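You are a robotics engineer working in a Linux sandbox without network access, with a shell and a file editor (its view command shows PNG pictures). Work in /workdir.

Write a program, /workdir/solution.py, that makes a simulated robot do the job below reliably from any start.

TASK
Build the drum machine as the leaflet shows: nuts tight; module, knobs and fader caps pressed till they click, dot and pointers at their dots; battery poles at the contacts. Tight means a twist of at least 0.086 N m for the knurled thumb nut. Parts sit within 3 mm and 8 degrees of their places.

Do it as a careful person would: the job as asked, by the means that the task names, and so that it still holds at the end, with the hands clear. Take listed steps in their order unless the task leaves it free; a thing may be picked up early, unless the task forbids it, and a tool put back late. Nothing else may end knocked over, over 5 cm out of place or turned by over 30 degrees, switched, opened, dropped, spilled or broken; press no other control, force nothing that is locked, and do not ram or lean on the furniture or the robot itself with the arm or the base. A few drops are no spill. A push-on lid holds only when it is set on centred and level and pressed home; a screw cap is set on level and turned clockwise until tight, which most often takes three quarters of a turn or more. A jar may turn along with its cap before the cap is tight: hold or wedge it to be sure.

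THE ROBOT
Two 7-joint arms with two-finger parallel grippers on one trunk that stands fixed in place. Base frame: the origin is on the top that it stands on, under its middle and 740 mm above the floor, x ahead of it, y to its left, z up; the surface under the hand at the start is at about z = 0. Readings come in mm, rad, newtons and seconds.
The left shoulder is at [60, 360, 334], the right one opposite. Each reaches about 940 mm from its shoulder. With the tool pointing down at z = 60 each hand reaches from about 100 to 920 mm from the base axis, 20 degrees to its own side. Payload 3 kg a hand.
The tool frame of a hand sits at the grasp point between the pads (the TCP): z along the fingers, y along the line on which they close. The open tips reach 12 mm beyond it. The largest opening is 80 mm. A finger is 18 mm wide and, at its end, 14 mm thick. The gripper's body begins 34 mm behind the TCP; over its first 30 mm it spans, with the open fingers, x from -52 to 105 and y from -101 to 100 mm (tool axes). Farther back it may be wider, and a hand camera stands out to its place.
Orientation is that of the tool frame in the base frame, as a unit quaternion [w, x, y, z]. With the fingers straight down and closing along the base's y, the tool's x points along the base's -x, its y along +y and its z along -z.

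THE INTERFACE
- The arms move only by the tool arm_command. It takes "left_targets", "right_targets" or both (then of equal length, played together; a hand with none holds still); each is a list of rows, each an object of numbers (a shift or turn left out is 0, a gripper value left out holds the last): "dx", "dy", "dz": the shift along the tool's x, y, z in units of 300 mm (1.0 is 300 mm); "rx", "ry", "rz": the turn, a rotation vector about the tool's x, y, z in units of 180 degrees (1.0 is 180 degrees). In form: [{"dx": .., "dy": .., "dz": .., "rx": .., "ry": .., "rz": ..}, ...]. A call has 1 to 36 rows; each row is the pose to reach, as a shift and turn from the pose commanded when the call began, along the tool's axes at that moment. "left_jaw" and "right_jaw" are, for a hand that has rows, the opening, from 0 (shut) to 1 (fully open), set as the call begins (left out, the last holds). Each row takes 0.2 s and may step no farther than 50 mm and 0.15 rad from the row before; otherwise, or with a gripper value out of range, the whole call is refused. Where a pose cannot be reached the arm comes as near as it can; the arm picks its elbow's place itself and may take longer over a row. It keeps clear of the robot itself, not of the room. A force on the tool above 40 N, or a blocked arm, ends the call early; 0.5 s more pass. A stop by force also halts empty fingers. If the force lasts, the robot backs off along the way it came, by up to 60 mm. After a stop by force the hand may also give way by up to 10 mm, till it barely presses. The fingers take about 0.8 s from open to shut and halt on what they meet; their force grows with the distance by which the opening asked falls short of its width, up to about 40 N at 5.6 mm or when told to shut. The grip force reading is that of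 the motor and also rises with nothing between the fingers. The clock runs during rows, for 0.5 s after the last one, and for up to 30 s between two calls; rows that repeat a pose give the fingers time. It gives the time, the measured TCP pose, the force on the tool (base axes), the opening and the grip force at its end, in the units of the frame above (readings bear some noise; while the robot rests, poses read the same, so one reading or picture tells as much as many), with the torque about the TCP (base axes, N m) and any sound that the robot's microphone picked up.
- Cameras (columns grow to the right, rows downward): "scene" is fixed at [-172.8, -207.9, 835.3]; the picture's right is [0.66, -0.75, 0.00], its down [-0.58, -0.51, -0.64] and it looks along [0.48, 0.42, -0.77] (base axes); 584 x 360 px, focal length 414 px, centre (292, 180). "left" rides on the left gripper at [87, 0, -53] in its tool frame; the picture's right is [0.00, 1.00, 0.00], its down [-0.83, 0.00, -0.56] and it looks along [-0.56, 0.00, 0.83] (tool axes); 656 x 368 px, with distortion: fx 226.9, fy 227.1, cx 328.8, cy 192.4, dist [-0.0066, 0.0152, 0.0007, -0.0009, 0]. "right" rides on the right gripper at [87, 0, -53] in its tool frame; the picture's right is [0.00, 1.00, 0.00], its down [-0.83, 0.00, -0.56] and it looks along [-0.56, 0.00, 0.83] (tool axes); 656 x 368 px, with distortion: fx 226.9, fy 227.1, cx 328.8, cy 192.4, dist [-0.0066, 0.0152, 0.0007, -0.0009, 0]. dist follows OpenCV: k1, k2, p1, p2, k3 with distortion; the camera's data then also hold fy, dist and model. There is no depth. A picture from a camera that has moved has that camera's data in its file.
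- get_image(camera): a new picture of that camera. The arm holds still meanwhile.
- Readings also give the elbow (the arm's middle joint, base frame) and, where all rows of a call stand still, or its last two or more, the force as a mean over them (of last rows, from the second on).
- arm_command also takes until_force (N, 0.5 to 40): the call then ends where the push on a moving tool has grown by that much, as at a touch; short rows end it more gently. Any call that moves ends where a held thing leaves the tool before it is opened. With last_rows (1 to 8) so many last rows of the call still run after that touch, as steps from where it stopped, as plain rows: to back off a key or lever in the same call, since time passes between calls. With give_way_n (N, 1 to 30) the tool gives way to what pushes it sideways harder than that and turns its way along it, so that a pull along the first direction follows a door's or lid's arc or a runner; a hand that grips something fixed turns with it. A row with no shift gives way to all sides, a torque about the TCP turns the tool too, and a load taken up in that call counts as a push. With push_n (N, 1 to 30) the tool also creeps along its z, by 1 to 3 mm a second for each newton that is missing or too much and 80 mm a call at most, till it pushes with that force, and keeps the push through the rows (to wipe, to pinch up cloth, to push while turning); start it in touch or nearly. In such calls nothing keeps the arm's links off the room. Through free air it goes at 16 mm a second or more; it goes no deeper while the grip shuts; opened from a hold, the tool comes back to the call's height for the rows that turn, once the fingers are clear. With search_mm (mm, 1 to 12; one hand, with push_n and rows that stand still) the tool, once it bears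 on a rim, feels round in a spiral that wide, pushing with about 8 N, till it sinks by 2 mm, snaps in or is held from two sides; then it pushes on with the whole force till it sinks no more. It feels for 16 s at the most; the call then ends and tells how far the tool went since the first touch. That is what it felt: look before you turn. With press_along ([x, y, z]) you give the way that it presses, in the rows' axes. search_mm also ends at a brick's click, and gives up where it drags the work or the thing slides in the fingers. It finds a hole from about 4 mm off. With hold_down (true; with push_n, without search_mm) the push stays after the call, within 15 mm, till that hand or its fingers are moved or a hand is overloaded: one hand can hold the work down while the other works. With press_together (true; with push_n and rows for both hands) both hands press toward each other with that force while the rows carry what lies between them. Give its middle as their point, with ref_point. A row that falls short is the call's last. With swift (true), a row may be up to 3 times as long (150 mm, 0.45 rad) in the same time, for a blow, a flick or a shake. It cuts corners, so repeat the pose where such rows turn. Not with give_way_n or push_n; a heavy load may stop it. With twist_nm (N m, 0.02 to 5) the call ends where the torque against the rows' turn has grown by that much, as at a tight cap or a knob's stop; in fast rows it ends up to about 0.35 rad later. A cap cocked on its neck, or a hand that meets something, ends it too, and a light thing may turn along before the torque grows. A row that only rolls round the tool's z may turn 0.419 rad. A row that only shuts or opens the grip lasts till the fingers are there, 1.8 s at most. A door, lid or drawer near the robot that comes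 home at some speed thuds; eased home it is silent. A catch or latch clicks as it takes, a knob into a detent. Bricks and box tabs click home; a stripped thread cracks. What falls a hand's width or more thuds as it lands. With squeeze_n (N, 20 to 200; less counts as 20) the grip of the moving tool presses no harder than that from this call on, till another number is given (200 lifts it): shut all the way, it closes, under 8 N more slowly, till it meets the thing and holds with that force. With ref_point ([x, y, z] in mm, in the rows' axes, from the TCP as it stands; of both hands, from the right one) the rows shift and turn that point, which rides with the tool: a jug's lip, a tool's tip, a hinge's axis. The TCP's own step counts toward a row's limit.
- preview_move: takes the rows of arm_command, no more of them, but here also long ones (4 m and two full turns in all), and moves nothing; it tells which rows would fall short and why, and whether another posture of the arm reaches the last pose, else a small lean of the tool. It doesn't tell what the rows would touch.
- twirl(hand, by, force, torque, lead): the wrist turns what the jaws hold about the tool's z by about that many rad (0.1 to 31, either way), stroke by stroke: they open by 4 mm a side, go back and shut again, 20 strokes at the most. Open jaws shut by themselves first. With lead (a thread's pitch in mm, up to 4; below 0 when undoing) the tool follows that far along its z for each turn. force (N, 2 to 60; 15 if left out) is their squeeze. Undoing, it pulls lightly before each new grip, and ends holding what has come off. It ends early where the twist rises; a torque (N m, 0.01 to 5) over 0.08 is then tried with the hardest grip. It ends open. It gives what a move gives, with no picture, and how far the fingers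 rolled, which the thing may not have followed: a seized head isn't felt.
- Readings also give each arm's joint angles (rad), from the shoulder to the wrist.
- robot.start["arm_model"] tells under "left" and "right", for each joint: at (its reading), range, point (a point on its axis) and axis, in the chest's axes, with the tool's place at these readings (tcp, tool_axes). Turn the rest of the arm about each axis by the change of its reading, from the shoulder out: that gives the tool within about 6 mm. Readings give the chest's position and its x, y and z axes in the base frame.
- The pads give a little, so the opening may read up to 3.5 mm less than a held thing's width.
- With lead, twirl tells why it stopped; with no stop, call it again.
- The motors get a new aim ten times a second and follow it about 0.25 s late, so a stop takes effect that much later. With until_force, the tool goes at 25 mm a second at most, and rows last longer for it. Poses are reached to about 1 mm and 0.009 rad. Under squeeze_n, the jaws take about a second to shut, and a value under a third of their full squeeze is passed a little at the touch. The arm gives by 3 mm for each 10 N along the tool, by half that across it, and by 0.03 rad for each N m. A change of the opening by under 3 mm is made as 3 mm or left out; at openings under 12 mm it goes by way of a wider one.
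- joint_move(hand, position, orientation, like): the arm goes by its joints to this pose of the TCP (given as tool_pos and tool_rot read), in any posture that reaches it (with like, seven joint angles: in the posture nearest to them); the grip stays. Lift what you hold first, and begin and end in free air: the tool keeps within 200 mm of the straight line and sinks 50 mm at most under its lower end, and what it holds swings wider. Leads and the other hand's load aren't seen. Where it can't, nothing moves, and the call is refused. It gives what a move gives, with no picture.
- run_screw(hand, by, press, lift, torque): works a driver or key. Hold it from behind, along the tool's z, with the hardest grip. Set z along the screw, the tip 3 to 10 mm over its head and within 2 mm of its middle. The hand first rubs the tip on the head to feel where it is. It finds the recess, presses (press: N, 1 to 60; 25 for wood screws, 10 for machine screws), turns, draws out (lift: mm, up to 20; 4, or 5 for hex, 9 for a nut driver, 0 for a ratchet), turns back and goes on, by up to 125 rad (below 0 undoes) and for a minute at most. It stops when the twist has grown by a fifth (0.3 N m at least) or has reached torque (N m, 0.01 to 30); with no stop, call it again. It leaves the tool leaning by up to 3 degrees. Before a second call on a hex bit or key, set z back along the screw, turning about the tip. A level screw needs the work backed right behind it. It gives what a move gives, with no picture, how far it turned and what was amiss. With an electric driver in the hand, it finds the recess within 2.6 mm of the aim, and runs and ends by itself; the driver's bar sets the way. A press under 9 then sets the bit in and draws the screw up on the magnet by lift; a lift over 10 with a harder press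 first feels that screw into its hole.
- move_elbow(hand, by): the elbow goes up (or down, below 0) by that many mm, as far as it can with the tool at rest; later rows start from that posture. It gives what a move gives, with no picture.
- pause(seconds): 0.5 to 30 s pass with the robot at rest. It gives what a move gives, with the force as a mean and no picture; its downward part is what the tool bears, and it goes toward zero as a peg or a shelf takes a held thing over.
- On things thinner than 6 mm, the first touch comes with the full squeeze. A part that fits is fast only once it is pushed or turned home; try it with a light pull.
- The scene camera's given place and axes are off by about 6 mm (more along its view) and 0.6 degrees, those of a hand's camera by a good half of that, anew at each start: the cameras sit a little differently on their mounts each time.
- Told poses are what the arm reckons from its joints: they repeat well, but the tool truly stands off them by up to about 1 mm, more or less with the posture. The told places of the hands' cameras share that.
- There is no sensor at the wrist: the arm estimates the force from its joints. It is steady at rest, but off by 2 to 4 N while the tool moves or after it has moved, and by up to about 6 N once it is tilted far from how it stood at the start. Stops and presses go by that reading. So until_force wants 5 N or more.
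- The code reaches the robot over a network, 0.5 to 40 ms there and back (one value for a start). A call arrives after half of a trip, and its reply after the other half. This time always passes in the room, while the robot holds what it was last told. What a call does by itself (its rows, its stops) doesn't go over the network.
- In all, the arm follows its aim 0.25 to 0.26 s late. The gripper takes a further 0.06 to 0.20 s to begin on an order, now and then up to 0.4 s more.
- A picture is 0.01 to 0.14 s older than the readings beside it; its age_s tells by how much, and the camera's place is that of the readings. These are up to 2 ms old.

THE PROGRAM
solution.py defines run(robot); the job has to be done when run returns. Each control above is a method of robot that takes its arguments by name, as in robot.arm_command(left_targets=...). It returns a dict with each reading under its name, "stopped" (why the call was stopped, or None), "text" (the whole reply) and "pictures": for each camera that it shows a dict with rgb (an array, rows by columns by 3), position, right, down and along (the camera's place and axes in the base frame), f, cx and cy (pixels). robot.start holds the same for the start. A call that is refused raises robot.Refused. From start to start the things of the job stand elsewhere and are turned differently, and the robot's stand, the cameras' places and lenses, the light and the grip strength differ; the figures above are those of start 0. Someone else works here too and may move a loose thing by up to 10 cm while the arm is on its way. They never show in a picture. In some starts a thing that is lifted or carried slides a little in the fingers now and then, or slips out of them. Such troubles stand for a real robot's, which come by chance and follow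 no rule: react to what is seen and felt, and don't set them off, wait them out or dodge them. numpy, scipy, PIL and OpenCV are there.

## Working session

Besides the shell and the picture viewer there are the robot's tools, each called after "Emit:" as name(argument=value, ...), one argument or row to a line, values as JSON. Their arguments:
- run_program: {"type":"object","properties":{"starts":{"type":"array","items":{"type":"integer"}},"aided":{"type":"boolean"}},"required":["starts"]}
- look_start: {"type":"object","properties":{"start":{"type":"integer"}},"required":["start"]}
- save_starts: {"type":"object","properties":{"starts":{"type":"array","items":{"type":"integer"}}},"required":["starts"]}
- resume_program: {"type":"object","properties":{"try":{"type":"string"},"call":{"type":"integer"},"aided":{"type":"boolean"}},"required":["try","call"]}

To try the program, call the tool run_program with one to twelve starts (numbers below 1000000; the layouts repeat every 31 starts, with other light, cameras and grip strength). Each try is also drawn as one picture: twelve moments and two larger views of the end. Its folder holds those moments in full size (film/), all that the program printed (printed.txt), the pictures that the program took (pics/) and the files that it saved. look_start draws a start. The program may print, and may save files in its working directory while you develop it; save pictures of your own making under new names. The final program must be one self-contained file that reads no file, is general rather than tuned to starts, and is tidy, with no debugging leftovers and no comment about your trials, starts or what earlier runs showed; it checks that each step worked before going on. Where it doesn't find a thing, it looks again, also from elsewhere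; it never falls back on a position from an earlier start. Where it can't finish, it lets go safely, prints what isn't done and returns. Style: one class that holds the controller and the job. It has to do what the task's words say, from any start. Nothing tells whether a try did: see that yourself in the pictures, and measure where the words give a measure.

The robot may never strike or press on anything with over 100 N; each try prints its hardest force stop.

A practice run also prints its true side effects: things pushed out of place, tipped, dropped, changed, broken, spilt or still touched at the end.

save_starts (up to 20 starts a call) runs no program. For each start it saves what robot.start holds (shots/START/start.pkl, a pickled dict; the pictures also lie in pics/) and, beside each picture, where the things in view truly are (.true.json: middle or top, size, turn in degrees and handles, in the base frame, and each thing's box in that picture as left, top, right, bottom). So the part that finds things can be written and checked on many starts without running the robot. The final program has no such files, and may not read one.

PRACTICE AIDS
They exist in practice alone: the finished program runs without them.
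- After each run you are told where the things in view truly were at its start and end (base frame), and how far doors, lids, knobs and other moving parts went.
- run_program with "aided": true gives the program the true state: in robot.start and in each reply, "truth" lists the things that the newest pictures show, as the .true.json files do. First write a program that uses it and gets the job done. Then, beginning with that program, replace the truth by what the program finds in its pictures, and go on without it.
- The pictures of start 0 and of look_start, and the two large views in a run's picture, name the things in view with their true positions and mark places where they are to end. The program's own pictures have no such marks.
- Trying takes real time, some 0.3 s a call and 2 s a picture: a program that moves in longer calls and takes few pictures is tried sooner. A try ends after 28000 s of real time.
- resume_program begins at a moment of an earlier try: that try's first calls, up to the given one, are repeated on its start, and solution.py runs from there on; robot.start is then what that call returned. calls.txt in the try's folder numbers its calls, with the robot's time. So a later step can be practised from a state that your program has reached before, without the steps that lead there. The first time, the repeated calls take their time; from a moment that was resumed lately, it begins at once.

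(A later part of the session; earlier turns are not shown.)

```bash
cd /workdir && ls && wc -l src/*.py
```

```text
__pycache__
build.sh
dev
dg.sh
lg.sh
pics
runs
shots
sm.sh
solution.py
src
start0
tmp
   179 src/00_head.py
    69 src/10_geom.py
    80 src/20_kin.py
    75 src/25_room.py
    69 src/30_motion.py
   222 src/35_travel.py
   166 src/40_vision.py
    60 src/45_case.py
   232 src/48_find.py
    84 src/50_survey.py
   199 src/55_plan.py
   141 src/60_watch.py
   184 src/65_handle.py
   153 src/68_stray.py
   200 src/70_job.py
     3 src/99_run.py
  2116 total
```

```bash
cd /workdir && cat src/00_head.py src/10_geom.py src/20_kin.py src/25_room.py
```

```text
"""Builds the drum machine kit with two arms, from their cameras and force readings alone.

Lengths are in mm, joint angles in rad and yaws in degrees. A pose is a 4x4 matrix in the base
frame. The case's frame lies on the table under its middle, with x along the row of knobs and y
toward them; a part's frame lies under its middle and is parallel to the case's once it is fitted.
"""
from contextlib import contextmanager, suppress
from itertools import product
from types import SimpleNamespace

import cv2
import numpy as np
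from scipy import ndimage
from scipy.optimize import least_squares
from scipy.sparse.csgraph import shortest_path
from scipy.spatial.transform import Rotation

HANDS = ("left", "right")
POINTING_DOWN = np.diag([-1.0, 1.0, -1.0, 1.0])
ON_TABLE = np.eye(6)[[0, 1, 5]]     # the twists that a standing thing can make
TIP = 12.0          # finger tips beyond the tool's origin
FINGER = 14.0       # thickness of a finger at its end
FULL_OPENING = 80.0
CAMERA = np.array([87.0, 0.0, -53.0])
GAMMA = 2.2         # of the pictures
SURVEY_HEIGHT = 440.0
SURVEY_SPOTS = {"left": [(230, 650), (440, 640), (650, 520), (650, 190), (400, 270), (170, 160)],
                "right": [(170, -140), (390, -60), (650, -120), (650, -430), (440, -400), (270, -520)]}

ROOM_GAP = 2.5      # least room to other things where a hand works
WAY_GAP = 15.0      # and on its way there
ROBOT_GAP = 20.0    # least room to the robot's own body, to begin with
SWING_GAP = 55.0    # and what a move by the joints needs
GRIP_ROOM = 6.0     # between each open finger and the part that it is to take
CARRY_HEIGHT = 75.0     # of a carried part's foot: over all of the kit
LOW_CARRY_HEIGHT = 62.0     # close to its own shoulder, a hand cannot lift higher
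SURE = 0.45         # the share of a model's edges that a picture has to show
UPRIGHT = 0.72      # and that of a small part's top, if it stands the right way up
FLIP = 8.0          # the cost of a posture with the wrist turned over; an easy one costs about 1
ATTEMPTS = 20       # at each step of the job

# The arm stretched upright, from the shoulder: elbow, wrist from the elbow, tool from the wrist.
UPPER_ARM = np.array([82.5, 0.0, 316.0])
FOREARM = np.array([-82.5, 0.0, 384.0])
WRIST = np.array([-88.0, 0.0, 207.0])

# Spheres that cover an arm and its hand, as (link, x, y, z, radius). Link 2 is placed from the
# shoulder, 3 from the elbow, 4 and 5 from the wrist and 6 is the tool's frame.
ARM_SPHERES = np.array(
    [(0, 0, y, 0, 58) for y in (-62, 62)] + [(2, 0, 0, z, 60) for z in (110, 210)]
    + [(2, 82, y, 316, 58) for y in (-50, 50)] + [(3, -82, 0, z, 58) for z in (80, 150)]
    + [(4, 0, 55, -120, 42), (4, 0, 62, -10, 52), (5, 0, 0, 0, 52)]
    + [(6, 0, 0, -240, 48), (6, 0, 0, -185, 48), (6, 0, 0, -130, 53)] + [(6, 0, y, -66, 32) for y in (-72, -36, 0, 36, 72)]
    + [(6, 0, y, z, 16) for y in (-87, 87) for z in (-48, -85)]
    + [(6, -42, y, z, 15) for y in (-10, 10) for z in (-55, -75)] + [(6, 55, 0, -70, 20), (6, 92, 0, -66, 21)], float)
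# Those of a shut finger, as (x, y, z, radius) in the tool's frame.
FINGER_SPHERES = np.array([(-4, 7, 5, 7.5), (4, 7, 5, 7.5), (0, 9, -7, 10), (0, 14, -22, 14)], float)
# The camera's post between the arms.
POST_SPHERES = np.array([(0, 0, 0, 53), (0, 0, 40, 46)]
                        + [(x, y, 91, 16) for x in range(-123, 58, 18) for y in (-14, 14)]
                        + [(-0.255 * z, 0, 100 + z, 22) for z in range(0, 900, 30)], float)

# The map of the room: its corner, cell size and extent, and the heights at which it is carved.
MAP_CORNER = np.array([-100.0, -1000.0])
MAP_CELL = 5.0
MAP_SHAPE = (200, 420)
MAP_LEVELS = np.r_[0:130:10, 140:300:20].astype(float)
LEAFLET_LEAN = 27.0

# The kit, in the case's frame.
SWITCHES = [(x, y) for y in (-18.0, -64.0) for x in (-43.0, 0.0, 43.0)]
STUDS = [(-92.0, 75.0), (92.0, -75.0), (92.0, 75.0), (-92.0, -75.0)]
SHAFTS = [(x, 68.0) for x in (-54.0, -18.0, 18.0, 54.0)]
STEMS = [(-87.0, -13.0), (87.0, 12.0)]
SOCKET = (46.0, 29.0)
HOLDER = (-31.5, 29.0)
HANDLE = (0.0, 29.0)

# The job in the leaflet's order: each part's kind and colour, and where its foot is to be.
STEPS = [SimpleNamespace(kind=kind, colour=colour, seat=(*place, height)) for kind, colours, places, height in [
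    ("module", ["purple"], [SOCKET], 17.2),
    ("battery", ["orange"], [HOLDER], 18.0),
    ("pad", ["blue", "yellow", "red", "red", "blue", "yellow"], SWITCHES, 28.0),
    ("plate", ["cream"], [(0.0, 0.0)], 36.0),
    ("nut", ["yellow"] * 4, STUDS, 39.0),
    ("knob", ["black", "teal", "black", "teal"], SHAFTS, 40.0),
    ("cap", ["orange"] * 2, STEMS, 40.0)] for colour, place in zip(colours, places)]

# How the parts are handled. tips: height of the finger tips over the foot. grips: yaws of the tool
# on the part. turn: degrees by which the part may sit turned. entry, rest: height of the foot where
# the part meets its seat, and where it is let go or pressed. push: newtons that make it click.
# free: by how much the jaws open to let go of it.
HANDLING = {kind: SimpleNamespace(tips=tips, grips=grips, turn=turn, entry=entry, rest=rest, push=push, free=free)
            for kind, tips, grips, turn, entry, rest, push, free in [
                ("module", 7.5, (0, 180), 360, 24.0, 18.2, 24, 5.0),
                ("battery", 10.0, (0, 180), 360, 28.0, 18.0, 0, 3.8),
                ("pad", 11.0, (0, 90, 180, 270), 90, 36.0, 32.5, 0, 5.0),
                ("plate", 5.5, (0, 180), 360, 52.0, 36.0, 0, 8.0),
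                ("nut", 3.0, range(0, 360, 30), 30, 47.0, 43.5, 0, 9.0),
                ("knob", 5.0, (35, 50, 130, 145, 215, 230, 310, 325), 360, 52.0, 41.3, 24, 6.0),
                ("cap", 3.0, (0, 90, 180, 270), 180, 49.0, 40.9, 14, 8.0)]}
FREE_RUN = 2400.0       # degrees that a nut may run down its stud before it bears
NUT_TORQUE = 0.13       # N m, half as much again as a tight nut needs
PITCH = 0.8

LEANS = (-34, -27, -20, -12, 0, 15, 30, 48)   # of the tool, to take a part that is hard to get at or to tip one over

# Solids as (length, width, foot, top, x, y, radius of the edges); a width of 0 makes a cylinder.
# Of the case, only the cheeks are fitted to pictures; "works" is all of it, for the fingers.
SOLIDS = {
    "pad": [(30.0, 30.0, 0.0, 17.6, 0, 0, 1.5), (34.0, 34.0, 0.0, 2.5, 0, 0, 0.3)],
    "nut": [(17.4, 0, 0.0, 12.0, 0, 0, 1.0)],
    "knob": [(18.3, 0, 0.0, 16.8, 0, 0, 1.0)],
    "cap": [(20.0, 13.0, 0.0, 14.0, 0, 0, 1.0)],
    "module": [(39.7, 17.6, 5.5, 15.1, 0, 0, 0.7)],
    "battery": [(45.6, 25.6, 0.0, 17.1, 2.6, 0, 2.0)],
    "plate": [(207.7, 179.9, 0.0, 3.1, 0, 0, 0.0), (55.8, 17.8, 3.1, 17.7, *HANDLE, 0.0)],
    "case": [(11.6, 185.5, 0.0, 38.7, x, 0, 1.5) for x in (-111.2, 111.2)],
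    "works": [(length, width, 0.0, top, x, y, 0.0) for length, width, top, places in [
        (234, 186, 13, [(0, 0)]), (12, 186, 39, [(-111, 0), (111, 0)]), (234, 6, 36, [(0, -90), (0, 90)]),
        (131, 88, 28, [(0, -43.5)]), (16, 16, 31, SWITCHES), (56, 33, 25, [HOLDER]), (38, 18, 22, [SOCKET]),
        (10, 72, 33, [(-87, 0), (87, 0)]), (3, 6, 49, STEMS), (15, 0, 31, SHAFTS), (6, 0, 52, SHAFTS),
        (7, 0, 47, STUDS)] for x, y in places],
}
# Colours beside the table's own, as (least hue, greatest hue, least saturation); see _tint.
COLOURS = {"red": (-12, 14, 0.7), "orange": (-55, 10, 0.3), "yellow": (-88, -51, 0.27), "blue": (95, 135, 0.35),
           "teal": (140, 181, 0.22), "purple": (45, 80, 0.33), "cream": (5, 55, 0.1)}
SHADOW_CAST = np.array([0.33, -0.94])   # the way in which the table's red and blue shift in shadows
# The small parts: how many there are of each, and by how many degrees each can turn and look the same.
STOCK = {("module", "purple"): 1, ("battery", "orange"): 1, ("pad", "red"): 2, ("pad", "blue"): 2,
         ("pad", "yellow"): 2, ("nut", "yellow"): 4, ("knob", "black"): 2, ("knob", "teal"): 2, ("cap", "orange"): 2}
SYMMETRY = {"pad": 90, "cap": 180, "module": 180, "battery": 180, "nut": 0, "knob": 0}
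# The marks on the parts' tops, as (length, width, x, y, z), with the colour channel that shows
# each best and whether it is brighter (1) or darker (-1) there than the part.
MARKS = {kind: SimpleNamespace(shape=shape, channel=channel, sign=sign) for kind, shape, channel, sign in [
    ("module", (8.2, 0, -13.0, 0.0, 15.1), 1, 1),
    ("battery", (9.0, 23.0, -14.9, 0.0, 17.1), 0, -1),
    ("nut", (5.0, 0, 0.0, 0.0, 12.0), 0, -1),
    ("knob", (2.8, 10.0, 0.0, 5.0, 17.2), 0, 1),
    ("cap", (18.4, 2.0, 0.0, 0.0, 14.1), 2, 1)]}
BATTERY_LENGTH = 48.4   # with its poles
# The case with all that it may come to hold.
BULK = {"case": [(234.0, 186.0, 0.0, 39.0, 0, 0, 0.0), (202.0, 168.0, 39.0, 54.0, 0, 0, 0.0),
                 (127.0, 19.0, 54.0, 57.0, 0, 68.0, 0.0)]}


class DrumMachineBuilder:
    """The controller of the two arms and the assembly job."""

    class Trouble(Exception):
        """A step did not work out."""

    def __init__(self, robot):
        self.robot = robot
        self.state = robot.start
        self.arms = {hand: self._read_arm(hand) for hand in HANDS}
        self.aim = {hand: self._tool(hand) for hand in HANDS}
        self.mount = {camera: np.zeros(6) for camera in (*HANDS, "scene")}
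        self.held = dict.fromkeys(HANDS)
        self.lost = None
        self.barred = []
        self.leeway = 0.0
        self.berth = ROBOT_GAP
        self.gauged = None
        self.parked = set()
        self.clicked = False
        self.placed = None
        self.shaken = False
        self.run = 0.0
        self.misgivings = 0
        self.table_tint = {}
        self.case = None
        self.loose = []
        self.steps = list(STEPS)
        self.done = []
        self.wall = 700.0
        self.solid = np.ones((len(MAP_LEVELS), *MAP_SHAPE), bool)
        self.distances = np.zeros(self.solid.shape, np.float32)

    # ------------------------------------------------------------------ geometry

    @staticmethod
    def _pose(x=0.0, y=0.0, z=0.0, yaw=0.0, pitch=0.0):
        pose = np.eye(4)
        pose[:3, :3] = Rotation.from_euler("ZY", [yaw, pitch], degrees=True).as_matrix()
        pose[:3, 3] = x, y, z
        return pose

    @classmethod
    def _down(cls, x, y, z, yaw=0.0, pitch=0.0):
        """A tool pose with the fingers down; at yaw 0 the camera is on the side of -x."""
        return cls._pose(x, y, z, yaw, pitch) @ POINTING_DOWN

    @staticmethod
    def _shifted(pose, x=0.0, y=0.0, z=0.0):
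        pose = pose.copy()
        pose[:3, 3] += x, y, z
        return pose

    @staticmethod
    def _twisted(pose, twist):
        """The pose shifted by twist[:3] and turned about its origin by twist[3:] (degrees)."""
        pose = pose.copy()
        pose[:3, :3] = cv2.Rodrigues(np.radians(twist[3:6]))[0] @ pose[:3, :3]
        pose[:3, 3] += twist[:3]
        return pose

    @staticmethod
    def _between(start, end):
        """The twist, in base axes, that takes one pose to another."""
        turn = Rotation.from_matrix(end[:3, :3] @ start[:3, :3].T).as_rotvec(degrees=True)
        return np.r_[end[:3, 3] - start[:3, 3], turn]

    @staticmethod
    def _apply(pose, points):
        return np.asarray(points, float) @ pose[:3, :3].T + pose[:3, 3]

    @staticmethod
    def _yaw(pose):
        return np.degrees(np.arctan2(-pose[0, 1], pose[1, 1]))

    @staticmethod
    def _ring(length, width, x=0.0, y=0.0, z=0.0):
        """Corners of a level rectangle, or of a circle if the width is 0, anticlockwise."""
        if width:
            flat = np.array([[1, -1], [1, 1], [-1, 1], [-1, -1]]) * [length / 2, width / 2]
        else:
            angles = np.linspace(0, 2 * np.pi, 24, endpoint=False)
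            flat = np.c_[np.cos(angles), np.sin(angles)] * length / 2
        return np.c_[flat + [x, y], np.full(len(flat), z)]

    @classmethod
    def _corners(cls, *solids):
        return np.vstack([cls._ring(length, width, x, y, z)
                          for length, width, foot, top, x, y, _ in solids for z in (foot, top)])

    @staticmethod
    def _along(ring, spacing, margin=0.0):
        """Points on a closed polygon with their directions, as rows of six numbers."""
        rows = []
        for start, end in zip(ring, np.roll(ring, -1, axis=0)):
            length = np.linalg.norm(end - start)
            count = max(1, int((length - 2 * margin) / spacing))
            steps = margin + (np.arange(count) + 0.5) * (length - 2 * margin) / count
            way = (end - start) / length
            rows.append(np.c_[start + steps[:, None] * way, np.tile(way, (count, 1))])
        return np.vstack(rows)

    # ------------------------------------------------------------------ kinematics

    def _read_arm(self, hand):
        """Shoulder, joint ranges and the signs that mirror this arm into a common convention."""
        model = self.robot.start["arm_model"][hand]
        mirror = np.sign(model["axis"][0][2])
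        signs = np.array([mirror, 1, mirror, 1, mirror, 1, mirror])
        shoulder = np.array(model["point"][1]) + [0, 0, self.robot.start["chest position"][2]]
        return SimpleNamespace(shoulder=shoulder, signs=signs, side=np.sign(shoulder[1]),
                               limits=np.sort(np.array(model["range"]) * signs[:, None]) + [0.05, -0.05])

    def _joints(self, hand):
        return np.array(self.state[hand + "_joint angles"]) * self.arms[hand].signs

    def _tool(self, hand):
        w, x, y, z = self.state[hand + "_tool_rot"]
        pose = np.eye(4)
        pose[:3, :3] = Rotation.from_quat([x, y, z, w]).as_matrix()
        pose[:3, 3] = self.state[hand + "_tool_pos"]
        return pose

    @staticmethod
    def _turns(axis, angles):
        """Rotation matrices about y or z, one for each angle."""
        cos, sin = np.cos(angles), np.sin(angles)
        zero, one = np.zeros_like(cos), np.ones_like(cos)
        rows = ([cos, -sin, zero, sin, cos, zero, zero, zero, one] if axis == "z"
                else [cos, zero, sin, zero, one, zero, -sin, zero, cos])
        return np.stack(rows, -1).reshape(-1, 3, 3)

    def _chain(self, hand, joints):
        """Link rotations, elbow, wrist and tool poses for rows of joint angles."""
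        joints = np.atleast_2d(joints)
        links, turn = [], np.eye(3)
        for axis, angles in zip("zyzyzyz", joints.T):
            turn = turn @ self._turns(axis, angles)
            links.append(turn)
        elbow = self.arms[hand].shoulder + links[2] @ UPPER_ARM
        wrist = elbow + links[3] @ FOREARM
        tool = np.tile(np.eye(4), (len(joints), 1, 1))
        tool[:, :3, :3], tool[:, :3, 3] = links[6], wrist + links[5] @ WRIST
        return SimpleNamespace(links=links, elbow=elbow, wrist=wrist, tool=tool)

    def _solve(self, hand, pose):
        """All postures that reach a pose, in closed form for a sweep of the last joint."""
        arm = self.arms[hand]
        q7 = np.tile(np.arange(*arm.limits[6], 0.02), 2)
        branch = np.repeat([1, -1], len(q7) // 2)
        link6 = pose[:3, :3] @ self._turns("z", -q7)
        back = arm.shoulder - pose[:3, 3] + link6 @ WRIST
        upper, fore = np.linalg.norm(UPPER_ARM), np.linalg.norm(FOREARM)
        straight = np.arctan2(*UPPER_ARM[::2]) - np.arctan2(*FOREARM[::2])
        with np.errstate(invalid="ignore"):
            q4 = straight + np.arccos(((back ** 2).sum(1) - upper ** 2 - fore ** 2) / (2 * upper * fore))
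            seen4 = -(self._turns("y", -q4) @ UPPER_ARM + FOREARM)
            seen6 = np.einsum("nji,nj->ni", link6, back)
            q6 = (branch * np.arccos(seen4[:, 2] / np.hypot(seen6[:, 0], seen6[:, 2]))
                  - np.arctan2(seen6[:, 0], seen6[:, 2]))
        seen5 = np.einsum("nij,nj->ni", self._turns("y", q6), seen6)
        q5 = np.arctan2(0.0, seen4[:, 0]) - np.arctan2(seen5[:, 1], seen5[:, 0])
        link3 = link6 @ self._turns("y", -q6) @ self._turns("z", -q5) @ self._turns("y", -q4)
        found = []
        for lean in (1, -1):
            q1 = np.arctan2(lean * link3[:, 1, 2], lean * link3[:, 0, 2])
            q2 = lean * np.arccos(np.clip(link3[:, 2, 2], -1, 1))
            q3 = np.arctan2(lean * link3[:, 2, 1], -lean * link3[:, 2, 0])
            found.append(np.c_[q1, q2, q3, q4, q5, q6, q7])
        found = np.vstack(found)
        found[:, :6] = (found[:, :6] + np.pi) % (2 * np.pi) - np.pi
        return found[((found >= arm.limits[:, 0]) & (found <= arm.limits[:, 1])).all(1)]

    def _strain(self, hand, joints):
        """How awkward postures are: twisted, with the elbow low, or near a joint's end."""
        limits = self.arms[hand].limits
        slack = np.minimum(joints - limits[:, 0], limits[:, 1] - joints)
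        slack[:, 3] = np.minimum(2 * slack[:, 3], joints[:, 3] - 0.45)
        sideways = np.abs(self._chain(hand, joints).links[3][:, 2, 1])
        return (0.3 * np.abs(joints[:, 2]) + 0.5 * np.abs(joints[:, 4]) + 4 * sideways ** 2
                + 60 * (np.maximum(0.2 - slack, 0) ** 2).sum(1))

    # ------------------------------------------------------------------ room to move in

    def _spheres(self, hand, joints, opening=FULL_OPENING, load=None):
        """Middles and radii of the spheres that cover an arm, its fingers and points of a load."""
        chain = self._chain(hand, joints)
        fingers = FINGER_SPHERES + [0, opening / 2, 0, 0]
        extra = [fingers, fingers * [1, -1, 1, 1]] + ([] if load is None else [np.c_[load, np.ones(len(load))]])
        model = np.vstack([ARM_SPHERES, np.insert(np.vstack(extra), 0, 6, axis=1)])
        link = model[:, 0].astype(int)
        shoulder = np.broadcast_to(self.arms[hand].shoulder, chain.elbow.shape)
        origins = np.stack([shoulder] * 3 + [chain.elbow, chain.wrist, chain.wrist, chain.tool[:, :3, 3]], 1)
        turns = np.stack(chain.links, 1)
        return origins[:, link] + np.einsum("nsij,sj->nsi", turns[:, link], model[:, 1:4]), model[:, 4]

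    def _base_spheres(self, hand):
        x, y, _ = self.arms[hand].shoulder
        return np.array([(x - 75, y, 40, 85), (x, y, 20, 87), (x, y, 60, 85), (x, y, 100, 81), (x, y, 140, 81),
                         (x, y, 180, 80), (x, y, 240, 64), (x, y, 300, 62)], float)

    @staticmethod
    def _gap(middles, radii, others):
        """For each row of spheres, the least distance to some other spheres."""
        squares = ((middles ** 2).sum(2)[..., None] - 2 * middles @ others[:, :3].T + (others[:, :3] ** 2).sum(1))
        return (np.sqrt(np.maximum(squares, 0)) - radii[:, None] - others[:, 3]).min((1, 2))

    def _robot_gap(self, hand, middles, radii, other_joints=None):
        """How far an arm stays from the other one and from its own base."""
        other = self._other(hand)
        theirs, sizes = self._spheres(other, self._joints(other) if other_joints is None else other_joints)
        rest = np.vstack([np.c_[theirs[0], sizes], self._base_spheres(other)])
        own = np.vstack([self._base_spheres(hand)] + [np.c_[middles[:1, :2].mean(1), [[62.0]]]])
        upper = np.linalg.norm(middles[:, 8:, None] - middles[:, None, :3], axis=3) - radii[8:, None] - radii[:3]
        return np.minimum.reduce([self._gap(middles, radii, rest), self._gap(middles[:, 8:], radii[8:], own),
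                                  upper.min((1, 2))])

    def _room_gap(self, middles, radii, ignore=()):
        """How far spheres stay from the wall, the post, what the map holds and the things of the kit."""
        gap = np.minimum((self.wall - middles[..., 0] - radii).min(1), self._gap(middles, radii, POST_SPHERES))
        cells = np.round((middles[..., :2] - MAP_CORNER) / MAP_CELL).astype(int)
        cells = np.clip(cells, 0, np.array(MAP_SHAPE) - 1)
        above = np.maximum(middles[..., 2] - MAP_LEVELS[:, None, None] - 10, 0)
        mapped = np.hypot(self.distances[:, cells[..., 0], cells[..., 1]], above).min(0)
        gap = np.minimum(gap, (mapped - radii).min(1) + self.leeway)
        low = middles[..., 2].min(0) - radii < 110
        if low.any():
            for thing in self._things():
                if not any(thing is other for other in ignore):
                    gap = np.minimum(gap, (self._distance(thing, middles[:, low]) - radii[low]).min(1))
        return gap

    def _gaps(self, hand, joints, opening, load=None, ignore=(), other_joints=None):
        """For rows of joint angles, how far an arm stays from the robot and the room, and each sphere from the table."""
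        middles, radii = self._spheres(hand, joints, opening, load)
        return (self._robot_gap(hand, middles, radii, other_joints), self._room_gap(middles[:, 4:], radii[4:], ignore),
                middles[..., 2] - radii)

    def _distance(self, thing, points):
        """Distances of points from a thing, below zero inside it."""
        local = (points - thing.pose[:3, 3]) @ thing.pose[:3, :3]
        least = np.inf
        for length, width, foot, top, x, y, _ in BULK.get(thing.kind, SOLIDS[thing.kind]):
            off = np.abs(local - [x, y, (foot + top) / 2])
            if not width:
                off[..., 0], off[..., 1] = np.linalg.norm(off[..., :2], axis=-1), -length
            out = off - [length / 2, width / 2, (top - foot) / 2]
            least = np.minimum(least, np.linalg.norm(np.maximum(out, 0), axis=-1) + np.minimum(out.max(-1), 0))
        return least

    def _things(self):
        return self.loose + ([self.case] if self.case else [])

    @staticmethod
    def _other(hand):
        return HANDS[hand == "left"]
```

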